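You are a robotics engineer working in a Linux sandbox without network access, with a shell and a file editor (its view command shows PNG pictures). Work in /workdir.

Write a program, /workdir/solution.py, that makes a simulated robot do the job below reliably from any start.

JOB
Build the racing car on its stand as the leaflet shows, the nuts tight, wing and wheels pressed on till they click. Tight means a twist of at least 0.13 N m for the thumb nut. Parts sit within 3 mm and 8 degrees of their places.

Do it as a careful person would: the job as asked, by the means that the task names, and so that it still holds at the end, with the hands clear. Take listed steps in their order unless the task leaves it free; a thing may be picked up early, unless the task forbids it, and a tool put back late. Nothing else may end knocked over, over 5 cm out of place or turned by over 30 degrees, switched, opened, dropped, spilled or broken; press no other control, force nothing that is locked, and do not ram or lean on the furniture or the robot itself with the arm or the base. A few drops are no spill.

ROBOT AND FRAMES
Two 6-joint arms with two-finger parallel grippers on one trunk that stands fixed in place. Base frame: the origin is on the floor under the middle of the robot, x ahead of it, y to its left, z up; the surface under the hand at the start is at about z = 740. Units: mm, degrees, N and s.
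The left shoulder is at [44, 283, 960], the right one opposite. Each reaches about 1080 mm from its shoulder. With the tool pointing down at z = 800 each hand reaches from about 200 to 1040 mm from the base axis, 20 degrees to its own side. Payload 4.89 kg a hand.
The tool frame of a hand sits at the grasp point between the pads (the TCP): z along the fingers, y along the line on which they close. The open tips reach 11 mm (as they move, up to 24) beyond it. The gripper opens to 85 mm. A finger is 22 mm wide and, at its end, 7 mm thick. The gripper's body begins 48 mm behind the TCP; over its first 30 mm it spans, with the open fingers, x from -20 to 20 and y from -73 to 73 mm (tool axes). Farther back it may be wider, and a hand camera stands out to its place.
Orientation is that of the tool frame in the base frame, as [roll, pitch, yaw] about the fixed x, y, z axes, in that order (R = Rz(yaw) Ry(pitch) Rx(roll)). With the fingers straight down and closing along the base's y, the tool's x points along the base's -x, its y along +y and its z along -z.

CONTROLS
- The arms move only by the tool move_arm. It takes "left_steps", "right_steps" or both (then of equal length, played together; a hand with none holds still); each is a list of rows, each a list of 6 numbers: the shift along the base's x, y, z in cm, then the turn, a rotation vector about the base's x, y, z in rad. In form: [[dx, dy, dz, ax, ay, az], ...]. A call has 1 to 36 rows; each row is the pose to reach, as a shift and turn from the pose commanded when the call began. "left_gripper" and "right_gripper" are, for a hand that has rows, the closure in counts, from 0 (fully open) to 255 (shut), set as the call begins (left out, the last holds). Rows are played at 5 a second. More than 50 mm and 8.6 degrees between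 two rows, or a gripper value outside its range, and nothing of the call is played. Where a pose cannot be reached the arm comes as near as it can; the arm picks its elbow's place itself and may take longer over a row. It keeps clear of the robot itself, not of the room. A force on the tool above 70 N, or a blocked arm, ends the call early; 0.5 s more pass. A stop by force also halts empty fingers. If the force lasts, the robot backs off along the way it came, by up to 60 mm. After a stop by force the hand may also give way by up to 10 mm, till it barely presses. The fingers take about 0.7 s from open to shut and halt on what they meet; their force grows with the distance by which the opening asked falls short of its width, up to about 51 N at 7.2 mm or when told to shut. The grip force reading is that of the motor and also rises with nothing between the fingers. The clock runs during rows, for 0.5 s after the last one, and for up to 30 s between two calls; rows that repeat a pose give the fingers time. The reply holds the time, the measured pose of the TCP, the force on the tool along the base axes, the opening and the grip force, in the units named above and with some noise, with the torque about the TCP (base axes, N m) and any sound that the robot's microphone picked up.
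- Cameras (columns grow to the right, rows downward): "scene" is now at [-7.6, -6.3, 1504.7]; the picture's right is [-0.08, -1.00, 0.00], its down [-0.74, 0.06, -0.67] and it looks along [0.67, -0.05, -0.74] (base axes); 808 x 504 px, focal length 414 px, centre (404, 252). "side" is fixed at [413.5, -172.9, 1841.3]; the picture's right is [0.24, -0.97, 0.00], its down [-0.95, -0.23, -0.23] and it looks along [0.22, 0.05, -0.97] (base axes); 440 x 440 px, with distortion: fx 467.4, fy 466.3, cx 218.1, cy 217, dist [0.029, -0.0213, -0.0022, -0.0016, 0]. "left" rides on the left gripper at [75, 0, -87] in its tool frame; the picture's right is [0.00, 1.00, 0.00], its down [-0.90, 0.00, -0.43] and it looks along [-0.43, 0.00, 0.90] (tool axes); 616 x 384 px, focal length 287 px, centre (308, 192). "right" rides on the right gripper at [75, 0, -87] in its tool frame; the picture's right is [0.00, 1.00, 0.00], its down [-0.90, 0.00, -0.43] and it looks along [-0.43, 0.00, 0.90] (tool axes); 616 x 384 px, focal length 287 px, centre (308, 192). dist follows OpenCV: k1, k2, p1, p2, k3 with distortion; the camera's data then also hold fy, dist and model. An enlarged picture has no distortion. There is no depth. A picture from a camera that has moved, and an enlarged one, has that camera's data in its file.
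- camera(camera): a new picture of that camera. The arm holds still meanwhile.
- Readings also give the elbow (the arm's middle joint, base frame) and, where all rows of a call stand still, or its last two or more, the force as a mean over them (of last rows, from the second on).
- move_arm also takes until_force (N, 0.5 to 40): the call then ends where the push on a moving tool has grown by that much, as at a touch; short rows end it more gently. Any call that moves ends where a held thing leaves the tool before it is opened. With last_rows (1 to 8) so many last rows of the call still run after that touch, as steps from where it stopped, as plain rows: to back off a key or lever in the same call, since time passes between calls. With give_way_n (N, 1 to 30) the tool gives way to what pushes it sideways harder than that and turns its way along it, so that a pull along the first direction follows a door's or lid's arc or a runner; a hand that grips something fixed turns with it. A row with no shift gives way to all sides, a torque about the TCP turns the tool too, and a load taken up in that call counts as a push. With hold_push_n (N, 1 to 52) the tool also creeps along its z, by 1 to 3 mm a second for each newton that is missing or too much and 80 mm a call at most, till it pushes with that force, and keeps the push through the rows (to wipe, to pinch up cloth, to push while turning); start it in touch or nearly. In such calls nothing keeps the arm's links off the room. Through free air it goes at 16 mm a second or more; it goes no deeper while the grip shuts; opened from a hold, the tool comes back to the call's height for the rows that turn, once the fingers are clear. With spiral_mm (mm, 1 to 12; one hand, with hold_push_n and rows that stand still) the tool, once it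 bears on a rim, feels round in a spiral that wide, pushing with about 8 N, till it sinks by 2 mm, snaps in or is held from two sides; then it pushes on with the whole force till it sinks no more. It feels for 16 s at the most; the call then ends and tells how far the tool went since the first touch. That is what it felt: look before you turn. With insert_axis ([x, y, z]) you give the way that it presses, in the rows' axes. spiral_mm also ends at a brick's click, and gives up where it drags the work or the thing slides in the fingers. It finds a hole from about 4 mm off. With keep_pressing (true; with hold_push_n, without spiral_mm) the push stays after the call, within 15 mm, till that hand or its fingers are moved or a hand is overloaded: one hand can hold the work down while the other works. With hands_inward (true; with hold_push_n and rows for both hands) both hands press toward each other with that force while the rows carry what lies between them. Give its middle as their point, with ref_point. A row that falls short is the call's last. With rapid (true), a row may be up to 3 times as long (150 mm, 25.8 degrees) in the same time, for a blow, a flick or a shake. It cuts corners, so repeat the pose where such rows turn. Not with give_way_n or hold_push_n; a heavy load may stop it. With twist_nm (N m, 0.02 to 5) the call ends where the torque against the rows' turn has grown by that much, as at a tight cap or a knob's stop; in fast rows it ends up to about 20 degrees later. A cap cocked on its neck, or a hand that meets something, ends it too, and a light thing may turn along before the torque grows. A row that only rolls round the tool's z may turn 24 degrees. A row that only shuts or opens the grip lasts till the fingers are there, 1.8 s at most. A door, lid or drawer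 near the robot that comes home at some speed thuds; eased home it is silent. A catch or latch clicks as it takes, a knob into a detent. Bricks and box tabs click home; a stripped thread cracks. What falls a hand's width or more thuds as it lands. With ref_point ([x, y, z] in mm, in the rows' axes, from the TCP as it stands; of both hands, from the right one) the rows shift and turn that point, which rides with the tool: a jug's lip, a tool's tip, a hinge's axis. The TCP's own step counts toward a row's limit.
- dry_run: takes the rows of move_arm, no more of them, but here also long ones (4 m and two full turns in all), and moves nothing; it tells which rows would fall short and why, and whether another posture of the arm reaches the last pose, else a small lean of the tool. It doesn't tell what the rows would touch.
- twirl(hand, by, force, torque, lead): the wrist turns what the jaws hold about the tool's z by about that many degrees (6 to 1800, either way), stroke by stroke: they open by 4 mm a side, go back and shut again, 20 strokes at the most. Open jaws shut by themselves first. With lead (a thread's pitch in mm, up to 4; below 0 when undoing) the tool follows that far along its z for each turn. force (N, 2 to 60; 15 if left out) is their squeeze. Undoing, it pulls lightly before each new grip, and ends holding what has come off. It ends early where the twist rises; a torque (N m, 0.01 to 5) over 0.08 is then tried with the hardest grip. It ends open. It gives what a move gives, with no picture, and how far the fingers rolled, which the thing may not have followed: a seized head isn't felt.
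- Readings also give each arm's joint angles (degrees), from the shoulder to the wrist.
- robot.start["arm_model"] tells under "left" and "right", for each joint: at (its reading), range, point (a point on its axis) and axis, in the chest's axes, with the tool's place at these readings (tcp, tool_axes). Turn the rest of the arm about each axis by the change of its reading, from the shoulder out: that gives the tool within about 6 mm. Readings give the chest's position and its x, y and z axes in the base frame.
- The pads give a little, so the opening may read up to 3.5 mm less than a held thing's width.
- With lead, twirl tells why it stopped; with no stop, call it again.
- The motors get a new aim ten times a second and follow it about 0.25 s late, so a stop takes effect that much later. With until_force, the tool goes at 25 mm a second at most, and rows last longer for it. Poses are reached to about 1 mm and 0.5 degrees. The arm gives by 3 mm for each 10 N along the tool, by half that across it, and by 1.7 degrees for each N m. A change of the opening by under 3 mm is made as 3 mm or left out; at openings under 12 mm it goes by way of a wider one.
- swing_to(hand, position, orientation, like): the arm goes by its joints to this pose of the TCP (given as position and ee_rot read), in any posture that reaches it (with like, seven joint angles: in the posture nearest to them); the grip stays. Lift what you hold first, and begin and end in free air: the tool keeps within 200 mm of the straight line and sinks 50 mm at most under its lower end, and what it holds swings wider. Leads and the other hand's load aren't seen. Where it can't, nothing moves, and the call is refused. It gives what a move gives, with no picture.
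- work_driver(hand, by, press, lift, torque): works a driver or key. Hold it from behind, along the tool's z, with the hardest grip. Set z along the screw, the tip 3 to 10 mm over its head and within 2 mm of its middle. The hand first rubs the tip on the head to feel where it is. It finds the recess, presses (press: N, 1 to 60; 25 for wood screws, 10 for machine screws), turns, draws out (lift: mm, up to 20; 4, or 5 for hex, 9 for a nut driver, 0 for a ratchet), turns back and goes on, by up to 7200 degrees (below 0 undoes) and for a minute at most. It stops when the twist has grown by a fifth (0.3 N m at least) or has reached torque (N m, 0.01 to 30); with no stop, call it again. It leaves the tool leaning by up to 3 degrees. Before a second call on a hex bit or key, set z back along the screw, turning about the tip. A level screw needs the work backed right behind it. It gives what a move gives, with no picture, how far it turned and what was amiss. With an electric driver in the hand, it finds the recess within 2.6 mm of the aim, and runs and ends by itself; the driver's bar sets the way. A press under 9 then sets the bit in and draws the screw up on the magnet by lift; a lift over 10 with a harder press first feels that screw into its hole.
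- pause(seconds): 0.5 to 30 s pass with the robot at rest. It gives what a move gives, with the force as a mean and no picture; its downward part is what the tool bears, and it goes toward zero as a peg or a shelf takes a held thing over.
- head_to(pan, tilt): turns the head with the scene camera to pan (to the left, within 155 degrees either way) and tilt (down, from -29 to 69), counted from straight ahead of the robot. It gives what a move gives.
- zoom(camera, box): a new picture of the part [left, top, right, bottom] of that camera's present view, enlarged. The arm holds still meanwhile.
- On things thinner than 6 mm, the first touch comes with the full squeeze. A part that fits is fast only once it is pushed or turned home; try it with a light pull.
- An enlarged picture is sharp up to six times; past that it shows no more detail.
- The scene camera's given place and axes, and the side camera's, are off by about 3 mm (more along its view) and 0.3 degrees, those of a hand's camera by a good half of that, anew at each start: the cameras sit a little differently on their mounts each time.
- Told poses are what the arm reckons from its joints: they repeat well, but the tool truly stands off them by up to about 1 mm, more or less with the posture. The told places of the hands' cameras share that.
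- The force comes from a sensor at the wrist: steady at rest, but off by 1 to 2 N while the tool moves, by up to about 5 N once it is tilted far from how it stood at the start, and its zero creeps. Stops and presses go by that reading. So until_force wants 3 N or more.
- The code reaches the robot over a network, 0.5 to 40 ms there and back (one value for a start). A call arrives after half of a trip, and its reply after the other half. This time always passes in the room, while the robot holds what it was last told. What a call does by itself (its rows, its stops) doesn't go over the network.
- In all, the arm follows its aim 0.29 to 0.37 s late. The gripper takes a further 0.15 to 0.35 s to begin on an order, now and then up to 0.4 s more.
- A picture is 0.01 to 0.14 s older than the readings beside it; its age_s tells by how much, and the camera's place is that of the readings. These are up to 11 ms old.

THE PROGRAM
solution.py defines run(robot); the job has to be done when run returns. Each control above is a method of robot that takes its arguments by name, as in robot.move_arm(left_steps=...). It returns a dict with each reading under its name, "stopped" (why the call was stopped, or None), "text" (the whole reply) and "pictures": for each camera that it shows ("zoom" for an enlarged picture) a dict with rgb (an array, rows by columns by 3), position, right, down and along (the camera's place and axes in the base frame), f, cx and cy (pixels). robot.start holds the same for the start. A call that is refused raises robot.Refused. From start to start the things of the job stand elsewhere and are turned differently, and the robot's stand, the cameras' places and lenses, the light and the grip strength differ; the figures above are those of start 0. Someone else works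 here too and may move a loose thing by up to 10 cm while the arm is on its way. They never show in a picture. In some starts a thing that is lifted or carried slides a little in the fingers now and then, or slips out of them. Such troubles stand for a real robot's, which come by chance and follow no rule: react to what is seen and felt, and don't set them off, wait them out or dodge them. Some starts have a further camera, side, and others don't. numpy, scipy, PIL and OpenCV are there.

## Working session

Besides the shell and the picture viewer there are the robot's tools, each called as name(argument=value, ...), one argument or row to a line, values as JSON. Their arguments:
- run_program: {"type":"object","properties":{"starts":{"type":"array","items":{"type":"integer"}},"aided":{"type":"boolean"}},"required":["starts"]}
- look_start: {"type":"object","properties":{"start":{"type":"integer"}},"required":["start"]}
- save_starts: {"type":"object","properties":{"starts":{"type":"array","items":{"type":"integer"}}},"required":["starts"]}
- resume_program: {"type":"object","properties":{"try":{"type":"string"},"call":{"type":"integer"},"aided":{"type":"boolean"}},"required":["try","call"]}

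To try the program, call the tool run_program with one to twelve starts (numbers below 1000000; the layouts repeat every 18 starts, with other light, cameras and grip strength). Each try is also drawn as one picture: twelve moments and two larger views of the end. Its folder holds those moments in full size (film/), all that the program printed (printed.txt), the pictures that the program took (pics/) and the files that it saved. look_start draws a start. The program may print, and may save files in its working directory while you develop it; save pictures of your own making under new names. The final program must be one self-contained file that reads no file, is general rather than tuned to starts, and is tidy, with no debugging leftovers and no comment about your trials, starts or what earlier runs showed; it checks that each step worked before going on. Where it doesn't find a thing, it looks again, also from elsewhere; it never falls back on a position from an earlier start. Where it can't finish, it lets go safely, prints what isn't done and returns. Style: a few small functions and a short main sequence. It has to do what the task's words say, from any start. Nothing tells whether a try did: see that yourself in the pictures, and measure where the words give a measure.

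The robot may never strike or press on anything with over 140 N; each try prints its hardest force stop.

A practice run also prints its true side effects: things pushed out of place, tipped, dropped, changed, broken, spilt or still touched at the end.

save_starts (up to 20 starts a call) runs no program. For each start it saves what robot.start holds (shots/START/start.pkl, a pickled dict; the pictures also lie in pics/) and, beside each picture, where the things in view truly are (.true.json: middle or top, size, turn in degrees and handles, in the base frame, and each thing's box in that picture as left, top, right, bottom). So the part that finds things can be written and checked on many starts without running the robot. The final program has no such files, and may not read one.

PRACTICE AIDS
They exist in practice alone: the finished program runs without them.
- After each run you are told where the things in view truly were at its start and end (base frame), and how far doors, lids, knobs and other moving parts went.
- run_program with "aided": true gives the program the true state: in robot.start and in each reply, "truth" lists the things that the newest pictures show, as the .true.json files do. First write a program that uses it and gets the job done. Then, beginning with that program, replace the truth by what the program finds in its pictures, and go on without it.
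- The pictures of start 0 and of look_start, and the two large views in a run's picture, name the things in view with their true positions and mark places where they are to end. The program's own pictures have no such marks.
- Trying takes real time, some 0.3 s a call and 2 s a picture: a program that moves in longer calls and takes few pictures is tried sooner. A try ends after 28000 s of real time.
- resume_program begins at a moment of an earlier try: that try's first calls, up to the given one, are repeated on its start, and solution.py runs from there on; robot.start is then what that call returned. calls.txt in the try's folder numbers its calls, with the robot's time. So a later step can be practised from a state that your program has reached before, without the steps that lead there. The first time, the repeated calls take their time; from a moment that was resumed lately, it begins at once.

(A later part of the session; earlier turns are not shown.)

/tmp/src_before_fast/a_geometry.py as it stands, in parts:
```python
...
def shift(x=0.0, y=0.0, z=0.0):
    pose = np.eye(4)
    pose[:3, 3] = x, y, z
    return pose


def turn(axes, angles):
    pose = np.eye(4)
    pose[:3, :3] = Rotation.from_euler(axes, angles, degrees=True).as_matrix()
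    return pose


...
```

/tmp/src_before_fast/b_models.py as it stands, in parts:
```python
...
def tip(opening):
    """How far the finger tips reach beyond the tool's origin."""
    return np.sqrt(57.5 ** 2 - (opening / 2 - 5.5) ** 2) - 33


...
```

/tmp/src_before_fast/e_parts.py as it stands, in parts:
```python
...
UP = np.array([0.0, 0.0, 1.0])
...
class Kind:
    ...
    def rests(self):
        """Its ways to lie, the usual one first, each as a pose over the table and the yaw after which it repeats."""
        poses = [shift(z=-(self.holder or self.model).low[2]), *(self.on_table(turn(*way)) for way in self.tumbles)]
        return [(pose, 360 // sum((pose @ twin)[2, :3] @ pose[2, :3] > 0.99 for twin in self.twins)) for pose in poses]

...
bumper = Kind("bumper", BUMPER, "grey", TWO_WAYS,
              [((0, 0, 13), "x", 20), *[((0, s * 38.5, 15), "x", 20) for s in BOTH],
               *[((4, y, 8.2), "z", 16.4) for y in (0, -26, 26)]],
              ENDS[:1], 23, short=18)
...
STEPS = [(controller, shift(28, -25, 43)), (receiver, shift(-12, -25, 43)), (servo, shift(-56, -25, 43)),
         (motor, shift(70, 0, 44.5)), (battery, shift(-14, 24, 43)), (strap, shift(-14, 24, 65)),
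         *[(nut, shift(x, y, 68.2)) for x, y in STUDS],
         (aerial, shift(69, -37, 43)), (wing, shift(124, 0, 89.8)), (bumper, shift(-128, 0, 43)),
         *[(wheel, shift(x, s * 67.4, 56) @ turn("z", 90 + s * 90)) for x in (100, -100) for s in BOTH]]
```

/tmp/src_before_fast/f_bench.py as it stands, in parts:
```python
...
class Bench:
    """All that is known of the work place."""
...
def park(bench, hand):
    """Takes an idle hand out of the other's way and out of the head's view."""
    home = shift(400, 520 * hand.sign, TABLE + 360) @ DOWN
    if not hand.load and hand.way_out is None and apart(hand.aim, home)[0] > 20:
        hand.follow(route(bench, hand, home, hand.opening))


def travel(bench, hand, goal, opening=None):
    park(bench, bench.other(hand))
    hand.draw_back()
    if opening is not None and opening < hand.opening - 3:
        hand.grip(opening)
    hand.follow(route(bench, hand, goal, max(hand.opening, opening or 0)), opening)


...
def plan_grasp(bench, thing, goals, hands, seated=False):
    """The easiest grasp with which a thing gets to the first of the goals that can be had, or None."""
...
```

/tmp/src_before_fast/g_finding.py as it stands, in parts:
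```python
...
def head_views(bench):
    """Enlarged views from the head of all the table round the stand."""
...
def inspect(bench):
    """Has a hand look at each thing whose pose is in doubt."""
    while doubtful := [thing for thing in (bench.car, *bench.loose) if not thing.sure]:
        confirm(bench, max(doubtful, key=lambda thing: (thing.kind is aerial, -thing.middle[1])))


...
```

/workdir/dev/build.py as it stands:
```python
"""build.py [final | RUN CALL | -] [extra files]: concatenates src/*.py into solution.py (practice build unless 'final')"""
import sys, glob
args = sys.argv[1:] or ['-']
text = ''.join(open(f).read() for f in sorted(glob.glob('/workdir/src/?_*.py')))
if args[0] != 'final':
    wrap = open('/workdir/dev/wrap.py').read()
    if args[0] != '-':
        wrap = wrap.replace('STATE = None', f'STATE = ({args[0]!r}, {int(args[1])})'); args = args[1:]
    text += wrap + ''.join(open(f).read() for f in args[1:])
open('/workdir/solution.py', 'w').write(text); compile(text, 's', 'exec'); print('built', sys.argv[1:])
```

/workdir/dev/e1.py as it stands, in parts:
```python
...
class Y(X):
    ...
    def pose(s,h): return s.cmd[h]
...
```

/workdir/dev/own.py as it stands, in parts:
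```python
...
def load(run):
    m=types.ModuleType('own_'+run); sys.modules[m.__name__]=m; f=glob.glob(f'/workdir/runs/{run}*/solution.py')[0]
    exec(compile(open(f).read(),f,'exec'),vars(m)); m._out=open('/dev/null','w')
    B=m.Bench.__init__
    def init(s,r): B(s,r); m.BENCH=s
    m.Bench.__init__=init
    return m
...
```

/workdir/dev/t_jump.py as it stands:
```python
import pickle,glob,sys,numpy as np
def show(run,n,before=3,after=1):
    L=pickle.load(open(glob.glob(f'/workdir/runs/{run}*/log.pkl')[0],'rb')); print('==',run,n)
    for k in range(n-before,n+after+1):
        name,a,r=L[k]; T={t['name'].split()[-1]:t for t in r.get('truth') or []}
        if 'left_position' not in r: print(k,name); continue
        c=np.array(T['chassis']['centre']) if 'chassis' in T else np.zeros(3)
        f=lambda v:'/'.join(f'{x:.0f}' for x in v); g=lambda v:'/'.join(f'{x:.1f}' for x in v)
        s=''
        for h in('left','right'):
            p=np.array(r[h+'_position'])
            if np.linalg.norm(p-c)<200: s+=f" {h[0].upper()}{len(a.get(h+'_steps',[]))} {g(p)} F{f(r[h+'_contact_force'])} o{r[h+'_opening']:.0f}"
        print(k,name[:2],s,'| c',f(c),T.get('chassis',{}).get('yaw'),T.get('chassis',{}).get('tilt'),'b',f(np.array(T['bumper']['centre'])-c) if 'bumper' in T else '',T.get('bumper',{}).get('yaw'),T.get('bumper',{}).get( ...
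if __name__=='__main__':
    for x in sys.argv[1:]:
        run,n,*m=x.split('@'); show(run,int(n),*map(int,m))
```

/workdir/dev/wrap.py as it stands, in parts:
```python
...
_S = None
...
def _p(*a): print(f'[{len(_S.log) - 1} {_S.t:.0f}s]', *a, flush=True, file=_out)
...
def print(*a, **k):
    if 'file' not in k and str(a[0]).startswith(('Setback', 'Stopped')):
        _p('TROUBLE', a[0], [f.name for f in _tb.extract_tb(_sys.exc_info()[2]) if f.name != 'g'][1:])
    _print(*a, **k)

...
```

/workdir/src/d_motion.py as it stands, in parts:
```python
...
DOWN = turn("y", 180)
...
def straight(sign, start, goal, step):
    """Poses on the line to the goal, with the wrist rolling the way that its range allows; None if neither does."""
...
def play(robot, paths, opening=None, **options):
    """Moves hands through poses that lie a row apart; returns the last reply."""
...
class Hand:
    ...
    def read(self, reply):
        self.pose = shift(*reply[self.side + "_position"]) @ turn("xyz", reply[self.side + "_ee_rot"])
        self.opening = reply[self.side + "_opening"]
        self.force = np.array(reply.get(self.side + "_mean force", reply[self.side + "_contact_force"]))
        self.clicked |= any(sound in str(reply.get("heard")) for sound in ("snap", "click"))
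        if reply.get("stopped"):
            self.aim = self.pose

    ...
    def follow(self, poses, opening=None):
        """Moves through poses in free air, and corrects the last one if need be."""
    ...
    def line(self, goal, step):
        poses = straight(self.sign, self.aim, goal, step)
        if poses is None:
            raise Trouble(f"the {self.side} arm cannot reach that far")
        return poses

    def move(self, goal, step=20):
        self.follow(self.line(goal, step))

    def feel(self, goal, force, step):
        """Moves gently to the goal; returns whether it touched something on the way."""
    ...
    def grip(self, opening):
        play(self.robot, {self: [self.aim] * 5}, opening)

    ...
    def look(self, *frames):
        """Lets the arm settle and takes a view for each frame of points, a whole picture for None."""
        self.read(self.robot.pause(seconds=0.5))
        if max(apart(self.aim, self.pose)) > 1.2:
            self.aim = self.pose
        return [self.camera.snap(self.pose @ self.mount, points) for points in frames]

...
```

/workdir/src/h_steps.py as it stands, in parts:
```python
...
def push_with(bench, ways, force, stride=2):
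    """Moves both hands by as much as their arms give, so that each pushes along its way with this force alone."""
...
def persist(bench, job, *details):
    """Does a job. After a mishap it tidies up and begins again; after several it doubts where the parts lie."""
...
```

View /tmp/a.png

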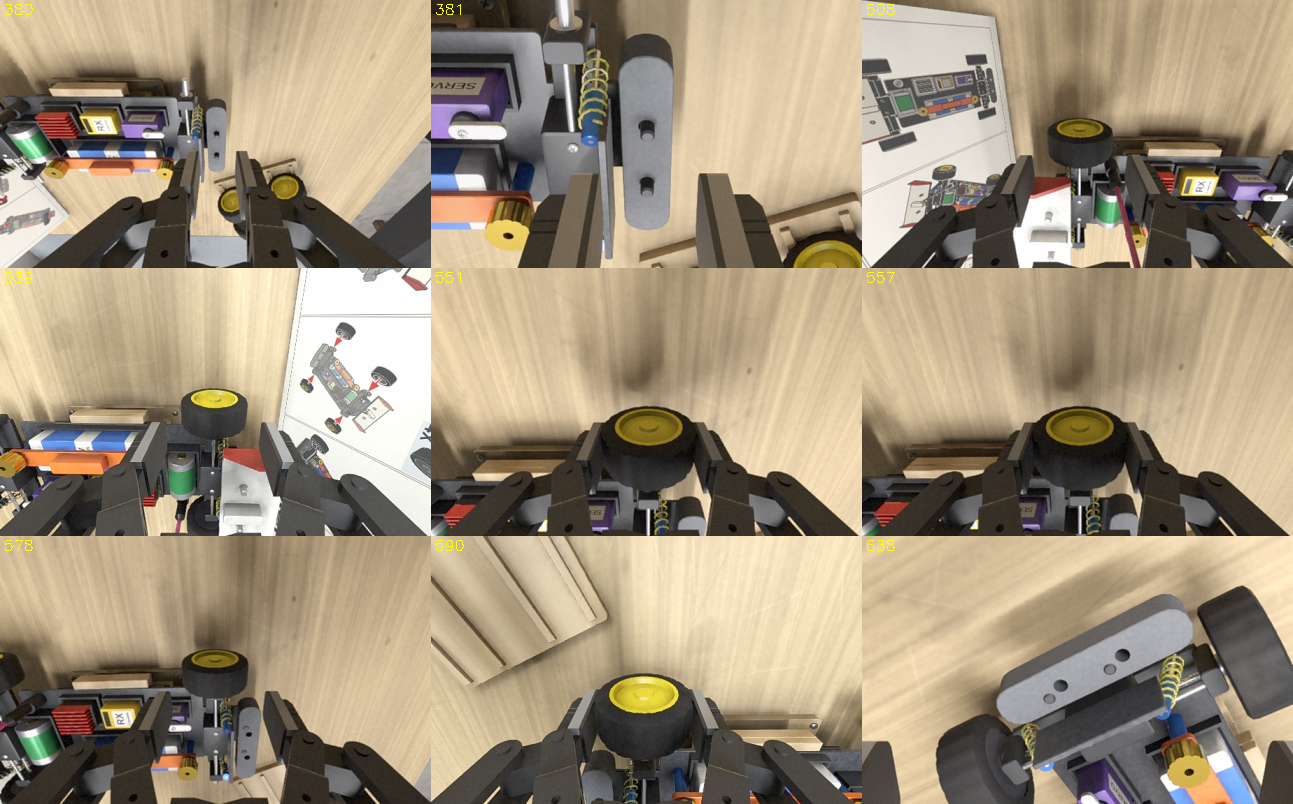

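```bash
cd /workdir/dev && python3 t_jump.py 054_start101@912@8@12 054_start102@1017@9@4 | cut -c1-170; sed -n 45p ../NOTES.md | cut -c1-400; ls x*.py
```

```text
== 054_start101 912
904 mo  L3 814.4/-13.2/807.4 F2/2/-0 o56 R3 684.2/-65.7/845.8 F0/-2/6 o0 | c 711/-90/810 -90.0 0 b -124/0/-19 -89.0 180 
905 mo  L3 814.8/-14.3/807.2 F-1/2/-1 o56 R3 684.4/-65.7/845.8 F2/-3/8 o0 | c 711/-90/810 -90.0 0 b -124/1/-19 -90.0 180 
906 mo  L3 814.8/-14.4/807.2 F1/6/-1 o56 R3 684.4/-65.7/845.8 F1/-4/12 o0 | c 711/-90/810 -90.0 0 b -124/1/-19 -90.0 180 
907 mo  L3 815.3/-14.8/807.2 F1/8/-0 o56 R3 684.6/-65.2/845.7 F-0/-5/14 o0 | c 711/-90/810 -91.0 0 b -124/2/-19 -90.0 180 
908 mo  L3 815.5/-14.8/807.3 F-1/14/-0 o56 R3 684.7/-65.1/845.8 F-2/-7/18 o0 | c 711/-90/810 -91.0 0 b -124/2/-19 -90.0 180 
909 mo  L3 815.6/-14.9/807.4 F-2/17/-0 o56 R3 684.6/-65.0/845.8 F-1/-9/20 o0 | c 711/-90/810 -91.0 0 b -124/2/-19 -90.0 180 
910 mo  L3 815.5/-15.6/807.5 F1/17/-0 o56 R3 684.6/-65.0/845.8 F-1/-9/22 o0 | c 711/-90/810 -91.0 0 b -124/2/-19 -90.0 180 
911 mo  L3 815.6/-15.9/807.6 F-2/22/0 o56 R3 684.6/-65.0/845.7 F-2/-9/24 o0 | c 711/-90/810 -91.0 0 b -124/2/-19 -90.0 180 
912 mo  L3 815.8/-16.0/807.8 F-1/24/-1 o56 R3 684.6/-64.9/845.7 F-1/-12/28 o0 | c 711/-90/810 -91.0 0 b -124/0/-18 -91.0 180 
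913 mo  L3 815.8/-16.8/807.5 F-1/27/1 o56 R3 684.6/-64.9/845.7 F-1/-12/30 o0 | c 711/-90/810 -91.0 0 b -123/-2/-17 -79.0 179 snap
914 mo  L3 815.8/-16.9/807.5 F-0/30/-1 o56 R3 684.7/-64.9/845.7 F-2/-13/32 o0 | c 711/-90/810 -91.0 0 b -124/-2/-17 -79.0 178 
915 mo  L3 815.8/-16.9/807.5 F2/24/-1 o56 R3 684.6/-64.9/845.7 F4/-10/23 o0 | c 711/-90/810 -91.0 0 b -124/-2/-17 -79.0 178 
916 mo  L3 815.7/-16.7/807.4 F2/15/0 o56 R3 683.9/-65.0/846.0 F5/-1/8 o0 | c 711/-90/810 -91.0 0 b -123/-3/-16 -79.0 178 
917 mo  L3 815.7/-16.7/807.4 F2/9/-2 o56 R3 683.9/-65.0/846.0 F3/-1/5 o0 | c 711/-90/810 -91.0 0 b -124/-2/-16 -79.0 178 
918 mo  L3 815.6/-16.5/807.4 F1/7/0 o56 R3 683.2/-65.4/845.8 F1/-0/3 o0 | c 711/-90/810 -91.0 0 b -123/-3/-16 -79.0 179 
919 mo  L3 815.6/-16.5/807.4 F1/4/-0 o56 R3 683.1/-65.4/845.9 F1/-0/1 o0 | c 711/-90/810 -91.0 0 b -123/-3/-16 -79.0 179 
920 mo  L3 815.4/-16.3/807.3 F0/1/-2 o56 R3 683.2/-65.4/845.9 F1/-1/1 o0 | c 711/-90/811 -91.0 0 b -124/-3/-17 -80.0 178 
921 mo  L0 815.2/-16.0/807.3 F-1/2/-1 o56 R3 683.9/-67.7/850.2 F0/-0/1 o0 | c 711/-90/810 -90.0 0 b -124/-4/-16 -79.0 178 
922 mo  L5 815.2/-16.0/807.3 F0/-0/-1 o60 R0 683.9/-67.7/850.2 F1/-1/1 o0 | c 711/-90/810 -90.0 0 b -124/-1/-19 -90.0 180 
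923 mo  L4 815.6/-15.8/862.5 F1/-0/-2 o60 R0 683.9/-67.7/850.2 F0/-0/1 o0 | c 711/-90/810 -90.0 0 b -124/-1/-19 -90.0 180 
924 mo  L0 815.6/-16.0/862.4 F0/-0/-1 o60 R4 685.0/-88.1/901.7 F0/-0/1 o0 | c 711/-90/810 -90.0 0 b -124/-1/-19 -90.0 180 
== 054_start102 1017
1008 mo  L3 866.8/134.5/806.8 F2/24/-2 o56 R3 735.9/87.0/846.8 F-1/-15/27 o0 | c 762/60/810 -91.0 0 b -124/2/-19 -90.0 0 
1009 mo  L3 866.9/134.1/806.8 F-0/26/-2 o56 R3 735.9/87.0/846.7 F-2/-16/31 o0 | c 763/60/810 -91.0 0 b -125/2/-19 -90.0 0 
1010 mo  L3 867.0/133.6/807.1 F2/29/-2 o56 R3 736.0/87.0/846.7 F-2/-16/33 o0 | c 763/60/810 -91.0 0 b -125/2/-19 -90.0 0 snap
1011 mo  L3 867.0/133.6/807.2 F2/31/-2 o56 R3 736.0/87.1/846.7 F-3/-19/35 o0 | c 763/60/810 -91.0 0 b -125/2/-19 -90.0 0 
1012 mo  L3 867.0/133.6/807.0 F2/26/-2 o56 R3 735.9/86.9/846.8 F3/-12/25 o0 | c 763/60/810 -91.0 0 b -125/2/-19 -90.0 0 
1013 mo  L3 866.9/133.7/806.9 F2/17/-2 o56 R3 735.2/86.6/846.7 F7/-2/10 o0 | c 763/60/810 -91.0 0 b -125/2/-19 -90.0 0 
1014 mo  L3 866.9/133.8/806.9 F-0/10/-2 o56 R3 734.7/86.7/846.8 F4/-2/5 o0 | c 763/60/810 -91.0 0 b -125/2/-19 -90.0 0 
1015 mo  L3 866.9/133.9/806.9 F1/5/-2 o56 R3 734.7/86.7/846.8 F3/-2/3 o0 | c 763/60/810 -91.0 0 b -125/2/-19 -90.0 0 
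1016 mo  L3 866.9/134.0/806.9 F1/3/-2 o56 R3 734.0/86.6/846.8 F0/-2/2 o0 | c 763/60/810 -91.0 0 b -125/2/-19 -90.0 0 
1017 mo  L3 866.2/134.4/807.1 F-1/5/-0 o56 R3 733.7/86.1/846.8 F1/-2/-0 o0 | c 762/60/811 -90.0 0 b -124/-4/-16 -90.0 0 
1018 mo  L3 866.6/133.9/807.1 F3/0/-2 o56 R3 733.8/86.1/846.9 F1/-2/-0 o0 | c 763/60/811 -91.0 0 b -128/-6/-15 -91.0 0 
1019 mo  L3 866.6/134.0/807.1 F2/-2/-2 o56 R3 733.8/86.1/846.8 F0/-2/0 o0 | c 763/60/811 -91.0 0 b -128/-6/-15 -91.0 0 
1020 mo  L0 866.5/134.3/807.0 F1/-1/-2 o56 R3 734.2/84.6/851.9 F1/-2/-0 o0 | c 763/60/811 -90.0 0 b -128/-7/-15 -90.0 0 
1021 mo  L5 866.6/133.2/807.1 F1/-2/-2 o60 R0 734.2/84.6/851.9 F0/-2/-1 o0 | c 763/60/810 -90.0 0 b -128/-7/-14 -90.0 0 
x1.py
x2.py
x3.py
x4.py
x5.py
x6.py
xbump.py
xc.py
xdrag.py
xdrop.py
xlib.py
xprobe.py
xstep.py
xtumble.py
```

```bash
cd /workdir/dev && cat > t_all.py <<'EOF'
import pickle,glob,sys,numpy as np
for x in sys.argv[1:]:
    run,a,b=x.split('@'); L=pickle.load(open(glob.glob(f'/workdir/runs/{run}*/log.pkl')[0],'rb')); print('==',x); last={}
    for k in range(int(a),int(b)+1):
        T={}
        for t in L[k][2].get('truth') or []: T.setdefault(t['name'].split()[-1]+str(round(t['centre'][0]/60) if 'nut' in t['name'] or 'wheel' in t['name'] else '')+str(round(t['centre'][1]/60) if 'wheel' in t['name'] else ''),t)
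        s=[]
        for n,t in T.items():
            v=(*np.round(t['centre']).astype(int).tolist(),t.get('yaw'),t.get('tilt'))
            if n in last and last[n]!=v: s.append(n[:5]+':'+','.join(f'{p-q:+.0f}' if p!=q else '' for p,q in zip(v,last[n])))
            last[n]=v
        print(k,' '.join(s))
print(L[k][2]['truth'][0])
EOF
python3 t_all.py 054_start101@905@924 054_start102@1009@1022 | cut -c1-260
```

```text
== 054_start101@905@924
905 
906 recei:,,,-1, servo:,,,-1, wheel:,,,-2,
907 batte:,+1,,-1, contr:,,,-1, servo:-1,+1,,, motor:,,,-1, strap:+1,+1,,-1, bumpe:,+1,,, tube:,,,-1, wheel:,,,-1, wheel:,,,-1, nut11:,+1,,-1, nut13:,,,-1, wing:+1,-1,,-1, chass:,,,-1,
908 
909 wheel:+1,,,,
910 wheel:-1,-1,,-2,
911 wheel:+1,,,-3,
912 servo:+1,,,, bumpe:,-2,+1,-1, wheel:,,,-3,-1
913 bumpe:+1,-2,+1,+12,-1 wheel:,-1,,+11,+1
914 batte:+1,,,, bumpe:-1,,,,-1 wheel:,,,-1,
915 batte:-1,,,,
916 strap:,-1,,, bumpe:+1,-1,+1,, wheel:,,,+8,
917 bumpe:-1,+1,,, wheel:,,,+1,
918 bumpe:+1,-1,,,+1 tube:,,,+1, wheel:-1,,,+6,+1
919 servo:,-1,,, strap:,,,+1, wheel:,+1,,+2,
920 recei:,,+1,, motor:,,,+1, bumpe:-1,,,-1,-1 wheel:,,,+2, nut13:,,,+1, wing:,+1,,+1, chass:,,+1,,
921 batte:,-1,,+1, contr:,,,+1, recei:,,-1,, bumpe:,-1,,+1, wheel:,,,+3, nut11:,-1,,+1, chass:,,-1,+1,
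922 batte:,+1,,, contr:+1,,,, recei:,,,+1, servo:,,,+1, motor:,+2,,,-1 strap:-1,,,+1, bumpe:,+3,-3,-11,+2 tube:+1,+1,,+1, wheel:-1,+2,,+5, wheel:+1,+2,,-359, nut13:,+1,,, wing:,+2,,,
923 tube:,+1,,,
924 
== 054_start102@1009@1022
1009 
1010 wheel:,-1,,-21,+1
1011 wheel:,-1,,,
1012 wheel:,+1,,, wheel:,,,-24,+1
1013 wheel:,,,+337,
1014 wheel:,,,-4,
1015 contr:,,+1,, recei:,,+1,,
1016 
1017 batte:-1,,,+1, contr:,,,+1, recei:,,,+1, strap:-1,,,, bumpe:,-6,+4,, tube:,,,+1, wheel:+1,,,+1, wheel:-1,+1,,+3, nut12:,-1,,, wing:,+1,,+1, chass:-1,,+1,+1,
1018 batte:+1,,,-1, contr:,,,-1, recei:,+1,,-1, bumpe:-3,-2,+1,-1, tube:,,,-1, wheel:-1,,,-1, wheel:+1,,,-3, nut12:,+1,,, wing:,-1,,-1, chass:+1,,,-1,
1019 
1020 batte:,,,+1, recei:,-1,,+1, servo:,,,+1, strap:+1,,,, bumpe:,-1,,+1, tube:,,,+1, wheel:+1,,,+1, wheel:,,,+1, nut12:,-1,,, wing:,+1,,+1, chass:,,,+1,
1021 contr:,,-1,, recei:,,-1,, wheel:,,,+5, chass:,,-1,,
1022 
{'name': 'car battery', 'centre': [753.0, 84.0, 794.0], 'size': [34.0, 96.0, 22.0], 'yaw': 90.0, 'tilt': 0, 'foot_top_z': [783.0, 805.0]}
```

```bash
cd /workdir/dev && cat > xcreep.py <<'EOF'

# ---- experiment: presses a wedged bumper down
def _tb_():
    T = {t['name']: t for t in next(r['truth'] for _, _, r in _S.log[::-1] if r.get('truth'))}
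    return [(T[n]['centre'], T[n]['yaw'], T[n]['tilt']) for n in ('front bumper', 'car chassis') if n in T]
def straighten(bench, slack):
    left, right = bench.hands
    ways = {}
    for hand, spot in ((right, shift(-130, 5, 66.4) @ turn('x', 15)), (left, shift(124, 0, 106) @ turn('x', -15))):
        touch = bench.car.pose @ spot @ DOWN @ shift(z=-tip(0))
        travel(bench, hand, shift(z=50) @ touch, 0)
        hand.way_out = hand.aim
        hand.feel(shift(z=6) @ touch, 5, 4); hand.look(); hand.idle_force = hand.force
        hand.feel(shift(z=1) @ touch, 3, 1); ways[hand] = -UP
    for force in (3, 4, 5, 8, 12, 18, 25, 32, 40, 48, 55, 55):
        push_with(bench, ways, force); _p('push', force, right.pose[:3, 3], right.force, left.force, _tb_())
    for _ in range(4):
        r = bench.robot.pause(seconds=5); right.read(r); left.read(r); _p('hold', right.pose[:3, 3], right.force, left.force, _tb_())
    raise SystemExit('done')
EOF
python3 build.py 057_start115 614 xcreep.py
```

```text
built ['057_start115', '614', 'xcreep.py']
```

resume_program(
  try="057_start115",
  call=614,
  aided=true,
)

```text
start 115: the program ran to its end; ended at 1311 s after 26 calls; force stops 0; side effects: rc bumper is still touched; rc wing is still touched; picture: runs/059_start115/film.png
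truly, at the start (base frame, mm): car battery middle [623.0, 29.0, 751.0], turned -1.0 degrees; finned controller middle [748.0, -11.0, 751.0], turned 79.0 degrees; small receiver middle [692.0, -245.0, 749.0], turned -70.0 degrees; steering servo middle [623.0, -190.0, 757.0], turned -117.0 degrees; car motor middle [788.0, 48.0, 753.0], turned 155.0 degrees; battery strap middle [668.0, 240.0, 747.0], turned -179.0 degrees; front bumper middle [513.0, -70.0, 748.0], turned -16.0 degrees; aerial tube middle [624.0, -375.0, 808.0], turned -103.0 degrees; racing wheel middle [403.0, 89.0, 776.0], turned 25.0 degrees; racing wheel middle [432.0, 28.0, 776.0], turned -155.0 degrees; racing wheel middle [479.0, 125.0, 776.0], turned 25.0 degrees; racing wheel middle [508.0, 64.0, 776.0], turned -155.0 degrees; thumb nut middle [646.0, -298.0, 746.0], turned -85.0 degrees; thumb nut middle [524.0, -220.0, 746.0], turned 127.0 degrees; rear wing middle [781.0, -258.0, 750.0], turned -108.0 degrees; propeller duct middle [595.0, -492.0, 754.0], turned -90.0 degrees
truly, at the end (base frame, mm): car battery middle [656.0, -66.0, 794.0], turned 90.0 degrees; finned controller middle [698.0, -115.0, 794.0], turned 90.0 degrees; small receiver middle [658.0, -115.0, 792.0], turned -90.0 degrees; steering servo middle [611.0, -115.0, 800.0], turned -90.0 degrees; car motor middle [740.0, -90.0, 798.0], turned 89.0 degrees; battery strap middle [656.0, -66.0, 812.0], turned -90.0 degrees; front bumper middle [539.0, -82.0, 796.0], turned 90.0 degrees; aerial tube middle [739.0, -127.0, 843.0], turned -73.0 degrees; racing wheel middle [570.0, -21.0, 796.0], turned -5.0 degrees; racing wheel middle [770.0, -159.0, 796.0], turned 179.0 degrees; racing wheel middle [770.0, -21.0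, 796.0], turned -1.0 degrees; racing wheel middle [570.0, -159.0, 796.0], turned 180.0 degrees; thumb nut middle [715.0, -66.0, 815.0], turned -76.0 degrees; thumb nut middle [597.0, -66.0, 815.0], turned 123.0 degrees; rear wing middle [800.0, -90.0, 840.0], turned -90.0 degrees; car chassis middle [666.0, -90.0, 810.0], turned -90.0 degrees
truly, parts that move: brown mailer right front ear turns from 90 (shut) to 0 (open) degrees: -0 at the start, -0 to -0 on the way, -0 at the end
```

```bash
cd /workdir/dev && grep 'push\|hold \|TROUB\|  !\|feel' ../runs/059_start115/log.txt | cut -c1-190 | sed 's/  */ /g'; python3 t_jump.py 059_start115@616@1@3 | cut -c1-150
```

```text
[619 1262s] feel False goal-pose [0.33 0.01 0.45] F [1. 0.4 0.2]
[624 1274s] feel False goal-pose [0.02 0.49 0.88] F [-0.7 0.3 0.7]
[625 1276s] push 3 [540.2 -92.1 831.3] [ 0.73 0.28 -0.13] [-0.75 0.19 2.59] [([538.0, -84.0, 798.0], 91.0, 0), ([666.0, -90.0, 810.0], -89.0, 0)]
[626 1277s] push 4 [540.1 -92.2 830.5] [0.63 0.33 0.29] [-0.56 -0.02 3.13] [([538.0, -84.0, 798.0], 91.0, 0), ([666.0, -90.0, 810.0], -89.0, 0)]
[627 1278s] push 5 [540. -92.2 830.4] [0.15 0.22 4.19] [-0.79 0.12 4.82] [([538.0, -84.0, 798.0], 91.0, 0), ([666.0, -90.0, 810.0], -89.0, 0)]
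[628 1279s] push 8 [540.1 -91.9 830.4] [-0.6 -2.09 6.89] [-1.32 0.34 7.87] [([538.0, -84.0, 798.0], 91.0, 0), ([666.0, -90.0, 810.0], -89.0, 0)]
[629 1280s] push 12 [540.1 -92. 830.4] [-0.77 -0.25 9.1 ] [-1.66 0.55 9.68] [([538.0, -84.0, 798.0], 91.0, 0), ([666.0, -90.0, 810.0], -89.0, 0)]
[630 1282s] push 18 [540.1 -91.8 830.4] [-2.12 -2.94 13.94] [ 0.12 2.44 12.66] [([538.0, -84.0, 798.0], 91.0, 0), ([666.0, -90.0, 810.0], -89.0, 0)]
[631 1283s] push 25 [540. -91.8 830.3] [ 0.42 -0.62 17.93] [-0.54 2.88 16.02] [([538.0, -83.0, 798.0], 91.0, 0), ([666.0, -90.0, 810.0], -89.0, 0)]
[632 1284s] push 32 [540. -91.7 830.3] [-0.62 -3.15 22.51] [-0.94 3.28 19.19] [([538.0, -83.0, 797.0], 91.0, 0), ([666.0, -90.0, 810.0], -89.0, 0)]
[633 1285s] push 40 [539.8 -91.3 830. ] [-1.57 -3.78 27.12] [-1.41 3.5 22.38] [([538.0, -83.0, 797.0], 90.0, 0), ([666.0, -90.0, 810.0], -90.0, 0)]
[634 1286s] push 48 [539.8 -91.2 830. ] [ 0.28 -3.8 31.27] [-2.05 3.84 25.77] [([538.0, -83.0, 797.0], 90.0, 0), ([666.0, -90.0, 810.0], -90.0, 0)]
[635 1288s] push 55 [539.7 -91.1 829.9] [-0.61 -4.24 35.9 ] [-0.24 5.58 28.81] [([539.0, -83.0, 797.0], 90.0, 0), ([666.0, -90.0, 810.0], -90.0, 0)]
[636 1289s] push 55 [539.7 -91. 829.9] [-1.61 -4.63 40.52] [-0.4 5.92 31.91] [([539.0, -83.0, 797.0], 90.0, 0), ([666.0, -90.0, 810.0], -90.0, 0)]
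[637 1294s] hold [540.1 -90.7 829.8] [-1.54 -3.61 40.15] [ 0.19 4.63 31.96] [([539.0, -82.0, 797.0], 90.0, 0), ([666.0, -90.0, 810.0], -90.0, 0)]
[638 1300s] hold [540.1 -90.5 829.6] [-1.41 -2.63 39.6 ] [ 0.87 3.22 31.91] [([539.0, -82.0, 797.0], 90.0, 0), ([666.0, -90.0, 810.0], -90.0, 0)]
[639 1306s] hold [540.1 -90.3 829.4] [-1.32 -2.06 39.09] [ 1.05 3.05 31.9 ] [([539.0, -82.0, 797.0], 90.0, 1), ([666.0, -90.0, 810.0], -90.0, 0)]
[640 1311s] hold [540. -90.2 829.2] [-1.13 -1.66 38.51] [ 0.52 3.39 31.99] [([539.0, -82.0, 796.0], 90.0, 1), ([666.0, -90.0, 810.0], -90.0, 0)]
== 059_start115 616
615 mo  R0 671.3/-88.2/902.6 F1/0/-0 o0 | c 666/-90/810 -89.0 0 b -128/6/-12 91.0 0 
616 mo  R14 540.1/-91.8/881.5 F1/-0/0 o0 | c 666/-90/810 -89.0 0 b -128/6/-12 91.0 0 
617 mo  R12 540.1/-92.2/837.0 F1/0/0 o0 | c 666/-90/810 -89.0 0 b -128/6/-12 91.0 0 
618 pa  R0 540.2/-92.1/837.4 F1/0/0 o0 | c 666/-90/810 -89.0 0 b -128/6/-12 91.0 0 
619 mo  R6 540.1/-92.3/832.0 F1/0/0 o0 | c 666/-90/810 -89.0 0 b -128/6/-12 91.0 0 
```

```bash
cd /workdir/dev
cat > xhaz.py <<'EOF'

# ---- experiment: bumper alone, then the chassis is held still or wiggled
def _rel(r):
    T = {t['name']: t for t in r.get('truth') or []}
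    if 'front bumper' not in T or 'car chassis' not in T: return None
    b, c = T['front bumper'], T['car chassis']
    return (np.array(b['centre']) - c['centre']).astype(int).tolist() + [int((b['yaw'] - c['yaw'] + 90) % 180 - 90)]
def _run(robot):
    bench = Bench(robot); persist(bench, find_car)
    spot(bench, head_views(bench), bumper, bumper.rests[:1]); inspect(bench)
    if not bench.loose: return
    persist(bench, fit, *STEPS[10])
    grasp = plan_grasp(bench, bench.car, [bench.stand], bench.hands, seated=True); hand = grasp.hand
    travel(bench, hand, grasp.way_out, grasp.width + 8); hand.feel(grasp.tool, 6, 4); hand.grip(0); home = hand.aim
    rng = np.random.default_rng()
    for k in range(9):
        r = robot.pause(seconds=29); out = [_rel(r)]
        if out[0] and out[0][2] > -17.5: return _p('WEDGE static', k, out)
        for _ in range(4):
            poses = [shift(*rng.uniform(-1.5, 1.5, 2), 0) @ home @ turn('z', rng.uniform(-1.2, 1.2)) for _ in range(11)] + [home]
            r = play(robot, {hand: [p for p in poses for _ in range(3)]}); out.append(_rel(r))
            if out[-1] and out[-1][2] > -17.5: return _p('WEDGE moving', k, out)
        _p('block', k, out, hand.force)
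EOF
python3 build.py - xhaz.py
```

```text
built ['-', 'xhaz.py']
```

run_program(
  starts=[3,9,13,14],
  aided=true,
)

```text
start 3: the program ran to its end; ended at 644 s after 107 calls; force stops 0; side effects: rc chassis is still touched; picture: runs/060_start3/film.png
truly, at the start (base frame, mm): car battery middle [406.0, 239.0, 751.0], turned -55.0 degrees; finned controller middle [432.0, -115.0, 751.0], turned 6.0 degrees; small receiver middle [406.0, -175.0, 749.0], turned -49.0 degrees; steering servo middle [513.0, -191.0, 757.0], turned 45.0 degrees; car motor middle [835.0, -271.0, 753.0], turned 161.0 degrees; battery strap middle [570.0, 78.0, 747.0], turned 80.0 degrees; front bumper middle [676.0, -146.0, 748.0], turned -119.0 degrees; aerial tube middle [563.0, -297.0, 808.0], turned -114.0 degrees; racing wheel middle [518.0, 214.0, 776.0], turned 2.0 degrees; racing wheel middle [521.0, 146.0, 776.0], turned -178.0 degrees; racing wheel middle [602.0, 217.0, 776.0], turned 2.0 degrees; racing wheel middle [605.0, 149.0, 776.0], turned -178.0 degrees; thumb nut middle [462.0, 60.0, 746.0], turned 9.0 degrees; thumb nut middle [585.0, -196.0, 746.0], turned 23.0 degrees; rear wing middle [715.0, -273.0, 750.0], turned -61.0 degrees; wheel board middle [561.0, 181.0, 746.0], turned -88.0 degrees
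truly, at the end (base frame, mm): car battery middle [406.0, 239.0, 751.0], turned -55.0 degrees; finned controller middle [432.0, -115.0, 751.0], turned 6.0 degrees; small receiver middle [406.0, -175.0, 749.0], turned -49.0 degrees; steering servo middle [513.0, -191.0, 757.0], turned 45.0 degrees; car motor middle [835.0, -271.0, 753.0], turned 161.0 degrees; battery strap middle [570.0, 78.0, 747.0], turned 80.0 degrees; front bumper middle [488.0, -39.0, 792.0], turned 90.0 degrees; aerial tube middle [563.0, -297.0, 808.0], turned -114.0 degrees; racing wheel middle [518.0, 214.0, 776.0], turned 2.0 degrees; racing wheel middle [521.0, 146.0, 776.0], turned -178.0 degrees; racing wheel middle [602.0, 217.0, 776.0], turned 2.0 degrees; racing wheel middle [605.0, 149.0, 776.0], turned -178.0 degrees; thumb nut middle [462.0, 60.0, 746.0], turned 9.0 degrees; thumb nut middle [585.0, -196.0, 746.0], turned 23.0 degrees; rear wing middle [715.0, -273.0, 750.0], turned -61.0 degrees; car chassis middle [613.0, -40.0, 811.0], turned -90.0 degrees
truly, parts that move: brown mailer right front ear turns from 90 (shut) to 0 (open) degrees: -0 at the start, -0 to -0 on the way, -0 at the end

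start 9: the program ran to its end; ended at 655 s after 109 calls; force stops 0; side effects: rc chassis is still touched; picture: runs/060_start9/film.png
truly, at the start (base frame, mm): car battery middle [634.0, 350.0, 751.0], turned -84.0 degrees; finned controller middle [666.0, -203.0, 751.0], turned 9.0 degrees; small receiver middle [722.0, -176.0, 749.0], turned -61.0 degrees; steering servo middle [559.0, -96.0, 757.0], turned 177.0 degrees; car motor middle [570.0, -3.0, 753.0], turned -84.0 degrees; battery strap middle [775.0, 267.0, 747.0], turned -154.0 degrees; front bumper middle [577.0, -286.0, 748.0], turned -22.0 degrees; aerial tube middle [699.0, -279.0, 808.0], turned -77.0 degrees; racing wheel middle [586.0, 262.0, 776.0], turned -1.0 degrees; racing wheel middle [586.0, 194.0, 776.0], turned 180.0 degrees; racing wheel middle [670.0, 261.0, 776.0], turned -1.0 degrees; racing wheel middle [670.0, 193.0, 776.0], turned 180.0 degrees; thumb nut middle [649.0, -76.0, 746.0], turned -154.0 degrees; thumb nut middle [845.0, -260.0, 746.0], turned -74.0 degrees; rear wing middle [767.0, -83.0, 750.0], turned -24.0 degrees; wheel board middle [627.0, 228.0, 746.0], turned -91.0 degrees
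truly, at the end (base frame, mm): car battery middle [634.0, 350.0, 751.0], turned -84.0 degrees; finned controller middle [666.0, -203.0, 751.0], turned 9.0 degrees; small receiver middle [722.0, -176.0, 749.0], turned -61.0 degrees; steering servo middle [559.0, -96.0, 757.0], turned 177.0 degrees; car motor middle [570.0, -3.0, 753.0], turned -84.0 degrees; battery strap middle [775.0, 267.0, 747.0], turned -154.0 degrees; front bumper middle [588.0, 9.0, 792.0], turned -90.0 degrees; aerial tube middle [699.0, -279.0, 808.0], turned -77.0 degrees; racing wheel middle [586.0, 262.0, 776.0], turned -1.0 degrees; racing wheel middle [586.0, 194.0, 776.0], turned 180.0 degrees; racing wheel middle [670.0, 261.0, 776.0], turned -1.0 degrees; racing wheel middle [670.0, 193.0, 776.0], turned 180.0 degrees; thumb nut middle [649.0, -76.0, 746.0], turned -154.0 degrees; thumb nut middle [845.0, -260.0, 746.0], turned -74.0 degrees; rear wing middle [767.0, -83.0, 750.0], turned -24.0 degrees; car chassis middle [714.0, 10.0, 811.0], turned -90.0 degrees
truly, parts that move: brown mailer right front ear turns from 90 (shut) to 0 (open) degrees: -0 at the start, -0 to -0 on the way, -0 at the end

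start 13: the program ran to its end; ended at 656 s after 111 calls; force stops 0; side effects: rc chassis is still touched; picture: runs/060_start13/film.png
truly, at the start (base frame, mm): car battery middle [431.0, 99.0, 751.0], turned 56.0 degrees; finned controller middle [536.0, 23.0, 751.0], turned -180.0 degrees; small receiver middle [542.0, -218.0, 749.0], turned 26.0 degrees; steering servo middle [509.0, -95.0, 757.0], turned 92.0 degrees; car motor middle [427.0, -208.0, 753.0], turned 147.0 degrees; battery strap middle [729.0, 260.0, 747.0], turned -112.0 degrees; front bumper middle [619.0, -136.0, 748.0], turned 36.0 degrees; aerial tube middle [710.0, -167.0, 808.0], turned -79.0 degrees; racing wheel middle [516.0, 355.0, 776.0], turned -1.0 degrees; racing wheel middle [515.0, 287.0, 776.0], turned 180.0 degrees; racing wheel middle [600.0, 354.0, 776.0], turned -1.0 degrees; racing wheel middle [599.0, 286.0, 776.0], turned 180.0 degrees; thumb nut middle [611.0, -39.0, 746.0], turned 60.0 degrees; thumb nut middle [679.0, -61.0, 746.0], turned -32.0 degrees; rear wing middle [798.0, -210.0, 750.0], turned -122.0 degrees; propeller duct middle [595.0, -342.0, 754.0], turned -90.0 degrees
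truly, at the end (base frame, mm): car battery middle [431.0, 99.0, 751.0], turned 56.0 degrees; finned controller middle [536.0, 23.0, 751.0], turned -180.0 degrees; small receiver middle [542.0, -218.0, 749.0], turned 26.0 degrees; steering servo middle [509.0, -95.0, 757.0], turned 92.0 degrees; car motor middle [427.0, -208.0, 753.0], turned 147.0 degrees; battery strap middle [729.0, 260.0, 747.0], turned -112.0 degrees; front bumper middle [538.0, 60.0, 792.0], turned -90.0 degrees; aerial tube middle [710.0, -167.0, 808.0], turned -79.0 degrees; racing wheel middle [516.0, 355.0, 776.0], turned -1.0 degrees; racing wheel middle [515.0, 287.0, 776.0], turned 180.0 degrees; racing wheel middle [600.0, 354.0, 776.0], turned -1.0 degrees; racing wheel middle [599.0, 286.0, 776.0], turned 180.0 degrees; thumb nut middle [611.0, -39.0, 746.0], turned 60.0 degrees; thumb nut middle [679.0, -61.0, 746.0], turned -32.0 degrees; rear wing middle [798.0, -210.0, 750.0], turned -122.0 degrees; car chassis middle [663.0, 60.0, 811.0], turned -90.0 degrees

start 14: the program ran to its end; ended at 650 s after 109 calls; force stops 0; side effects: rc chassis is still touched; picture: runs/060_start14/film.png
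truly, at the start (base frame, mm): car battery middle [431.0, 100.0, 751.0], turned 78.0 degrees; finned controller middle [670.0, -144.0, 751.0], turned 67.0 degrees; small receiver middle [717.0, -286.0, 749.0], turned -79.0 degrees; steering servo middle [830.0, -146.0, 757.0], turned -137.0 degrees; car motor middle [491.0, -78.0, 753.0], turned 100.0 degrees; battery strap middle [805.0, 114.0, 747.0], turned 89.0 degrees; front bumper middle [559.0, 35.0, 748.0], turned -163.0 degrees; aerial tube middle [791.0, -332.0, 808.0], turned -63.0 degrees; racing wheel middle [710.0, 249.0, 776.0], turned 8.0 degrees; racing wheel middle [719.0, 181.0, 776.0], turned -172.0 degrees; racing wheel middle [793.0, 260.0, 776.0], turned 8.0 degrees; racing wheel middle [802.0, 193.0, 776.0], turned -172.0 degrees; thumb nut middle [622.0, -111.0, 746.0], turned 124.0 degrees; thumb nut middle [666.0, -247.0, 746.0], turned 36.0 degrees; rear wing middle [955.0, -341.0, 750.0], turned 66.0 degrees; wheel board middle [755.0, 220.0, 746.0], turned -82.0 degrees
truly, at the end (base frame, mm): car battery middle [431.0, 100.0, 751.0], turned 78.0 degrees; finned controller middle [670.0, -144.0, 751.0], turned 67.0 degrees; small receiver middle [717.0, -286.0, 749.0], turned -79.0 degrees; steering servo middle [830.0, -146.0, 757.0], turned -137.0 degrees; car motor middle [491.0, -78.0, 753.0], turned 100.0 degrees; battery strap middle [805.0, 114.0, 747.0], turned 89.0 degrees; front bumper middle [590.0, -40.0, 792.0], turned 90.0 degrees; aerial tube middle [791.0, -332.0, 808.0], turned -63.0 degrees; racing wheel middle [710.0, 249.0, 776.0], turned 8.0 degrees; racing wheel middle [719.0, 181.0, 776.0], turned -172.0 degrees; racing wheel middle [793.0, 260.0, 776.0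], turned 8.0 degrees; racing wheel middle [802.0, 193.0, 776.0], turned -172.0 degrees; thumb nut middle [622.0, -111.0, 746.0], turned 124.0 degrees; thumb nut middle [666.0, -247.0, 746.0], turned 36.0 degrees; rear wing middle [955.0, -341.0, 750.0], turned 66.0 degrees; car chassis middle [714.0, -40.0, 811.0], turned -90.0 degrees
truly, parts that move: brown mailer right front ear turns from 90 (shut) to 0 (open) degrees: -0 at the start, -0 to -0 on the way, -0 at the end
```

```bash
cd /workdir/dev && for s in 3 9 13 14; do echo == $s; grep 'block\|WEDGE\|END\|TROUB' ../runs/060_start$s/log.txt | cut -c1-150 | sed 's/  */ /g; s/, /,/g' | awk 'NR<=2 || NR>=9'; done
```

```text
== 3
[67 158s] block 0 [[-125,1,-20,-1],[-125,1,-20,0],[-124,0,-20,1],[-125,1,-19,0],[-124,0,-19,1]] [ 0.77 -1.08 -0.68]
[72 219s] block 1 [[-124,0,-19,1],[-125,0,-18,1],[-125,0,-19,0],[-125,0,-19,0],[-125,0,-20,0]] [ 0.92 -0.81 -0.03]
[107 644s] block 8 [[-125,0,-19,0],[-125,0,-19,0],[-125,1,-19,0],[-125,1,-20,0],[-125,1,-19,0]] [ 0.57 -0.59 -0.68]
[107 644s] END real 812 cpu 11
== 9
[69 165s] block 0 [[-124,0,-20,0],[-125,1,-19,0],[-125,0,-19,0],[-126,1,-19,0],[-125,1,-19,0]] [ 0.52 2.21 -0.3 ]
[74 226s] block 1 [[-125,1,-19,0],[-125,1,-19,0],[-125,0,-19,0],[-125,0,-19,0],[-125,0,-19,0]] [-0.19 0.41 -0.37]
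[109 654s] block 8 [[-125,-1,-20,0],[-125,-1,-19,0],[-125,-1,-19,0],[-125,-1,-19,0],[-126,-1,-19,0]] [-0.11 1.15 -0.99]
[109 654s] END real 843 cpu 11
== 13
[71 167s] block 0 [[-124,0,-19,0],[-125,1,-19,0],[-124,1,-19,0],[-125,0,-20,0],[-125,1,-20,0]] [-1.17 -0.58 0.37]
[76 229s] block 1 [[-125,0,-20,0],[-125,0,-19,0],[-125,0,-19,0],[-125,0,-19,0],[-125,0,-19,0]] [-0.34 -0.12 0.14]
[111 656s] block 8 [[-125,0,-19,0],[-125,0,-19,0],[-125,0,-19,0],[-125,1,-19,0],[-125,0,-19,0]] [-0.3 0.16 0.28]
[111 656s] END real 819 cpu 11
== 14
[69 164s] block 0 [[-125,0,-19,0],[-125,0,-20,0],[-125,0,-19,0],[-125,0,-19,0],[-125,1,-19,0]] [-0.64 -1.11 0.27]
[74 224s] block 1 [[-125,1,-19,0],[-125,0,-19,0],[-125,0,-19,0],[-125,-1,-19,0],[-125,-1,-19,0]] [0.04 1.75 0.13]
[109 650s] block 8 [[-125,0,-19,0],[-124,0,-19,0],[-124,1,-20,0],[-124,0,-19,0],[-124,0,-19,0]] [ 0.04 0.57 -0.34]
[109 650s] END real 806 cpu 11
```

```bash
cd /workdir/dev
python3 - <<'EOF'
s=open('xhaz.py').read()
s=s[:s.index('    grasp = plan_grasp')]+'''    left, hand = bench.hands
    for h in bench.hands: park(bench, h)
    grasp = plan_grasp(bench, bench.car, [bench.stand], [hand], seated=True)
    travel(bench, hand, grasp.way_out, grasp.width + 8); hand.feel(grasp.tool, 6, 4); hand.grip(0); home = hand.aim; hand.way_out = grasp.way_out
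    rng = np.random.default_rng(); car = bench.car.pose
    def tool(x, y, z): return car @ shift(x, y, z) @ turn('y', -12) @ turn('x', -12) @ DOWN @ shift(z=-tip(0))
    left.grip(0); left.follow(straight(1, left.aim, tool(-175, 60, 250), 45)); left.move(tool(-175, 60, 52))
    def wedged(r, what):
        o = _rel(r)
        if o and o[2] > -17.5 and max(abs(o[1]), abs(o[3])) > 2: _p('WEDGE', what, o); raise SystemExit('wedged')
        return o
    for k in range(16):
        how = ['L', 'R', 'M', 'E'][k % 4] if k < 4 else rng.choice(list('LRME'))
        a, b = ((-128, 62, 52), (-128, 50, 52)) if how == 'E' else [(x, dict(L=40, R=-40, M=0)[how], 52) for x in (-155, -143)]
        left.follow(left.line(tool(-165, a[1], 52), 30) + [tool(*a)])
        hit = left.feel(tool(*b), 3, 2); f = left.force
        r = play(robot, {left: [tool(*a), tool(-165, a[1], 52)]}); out = [wedged(r, how + ' push')]
        out.append(wedged(robot.pause(seconds=8), how + ' still'))
        for _ in range(2):
            poses = [shift(*rng.uniform(-1.5, 1.5, 2), 0) @ home @ turn('z', rng.uniform(-1.2, 1.2)) for _ in range(11)] + [home]
            out.append(wedged(play(robot, {hand: [p for p in poses for _ in range(3)]}), how + ' moving'))
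        _p('block', k, how, hit, f, out)
'''
open('xhaz2.py','w').write(s)
EOF
python3 build.py - xhaz2.py
```

```text
built ['-', 'xhaz2.py']
```

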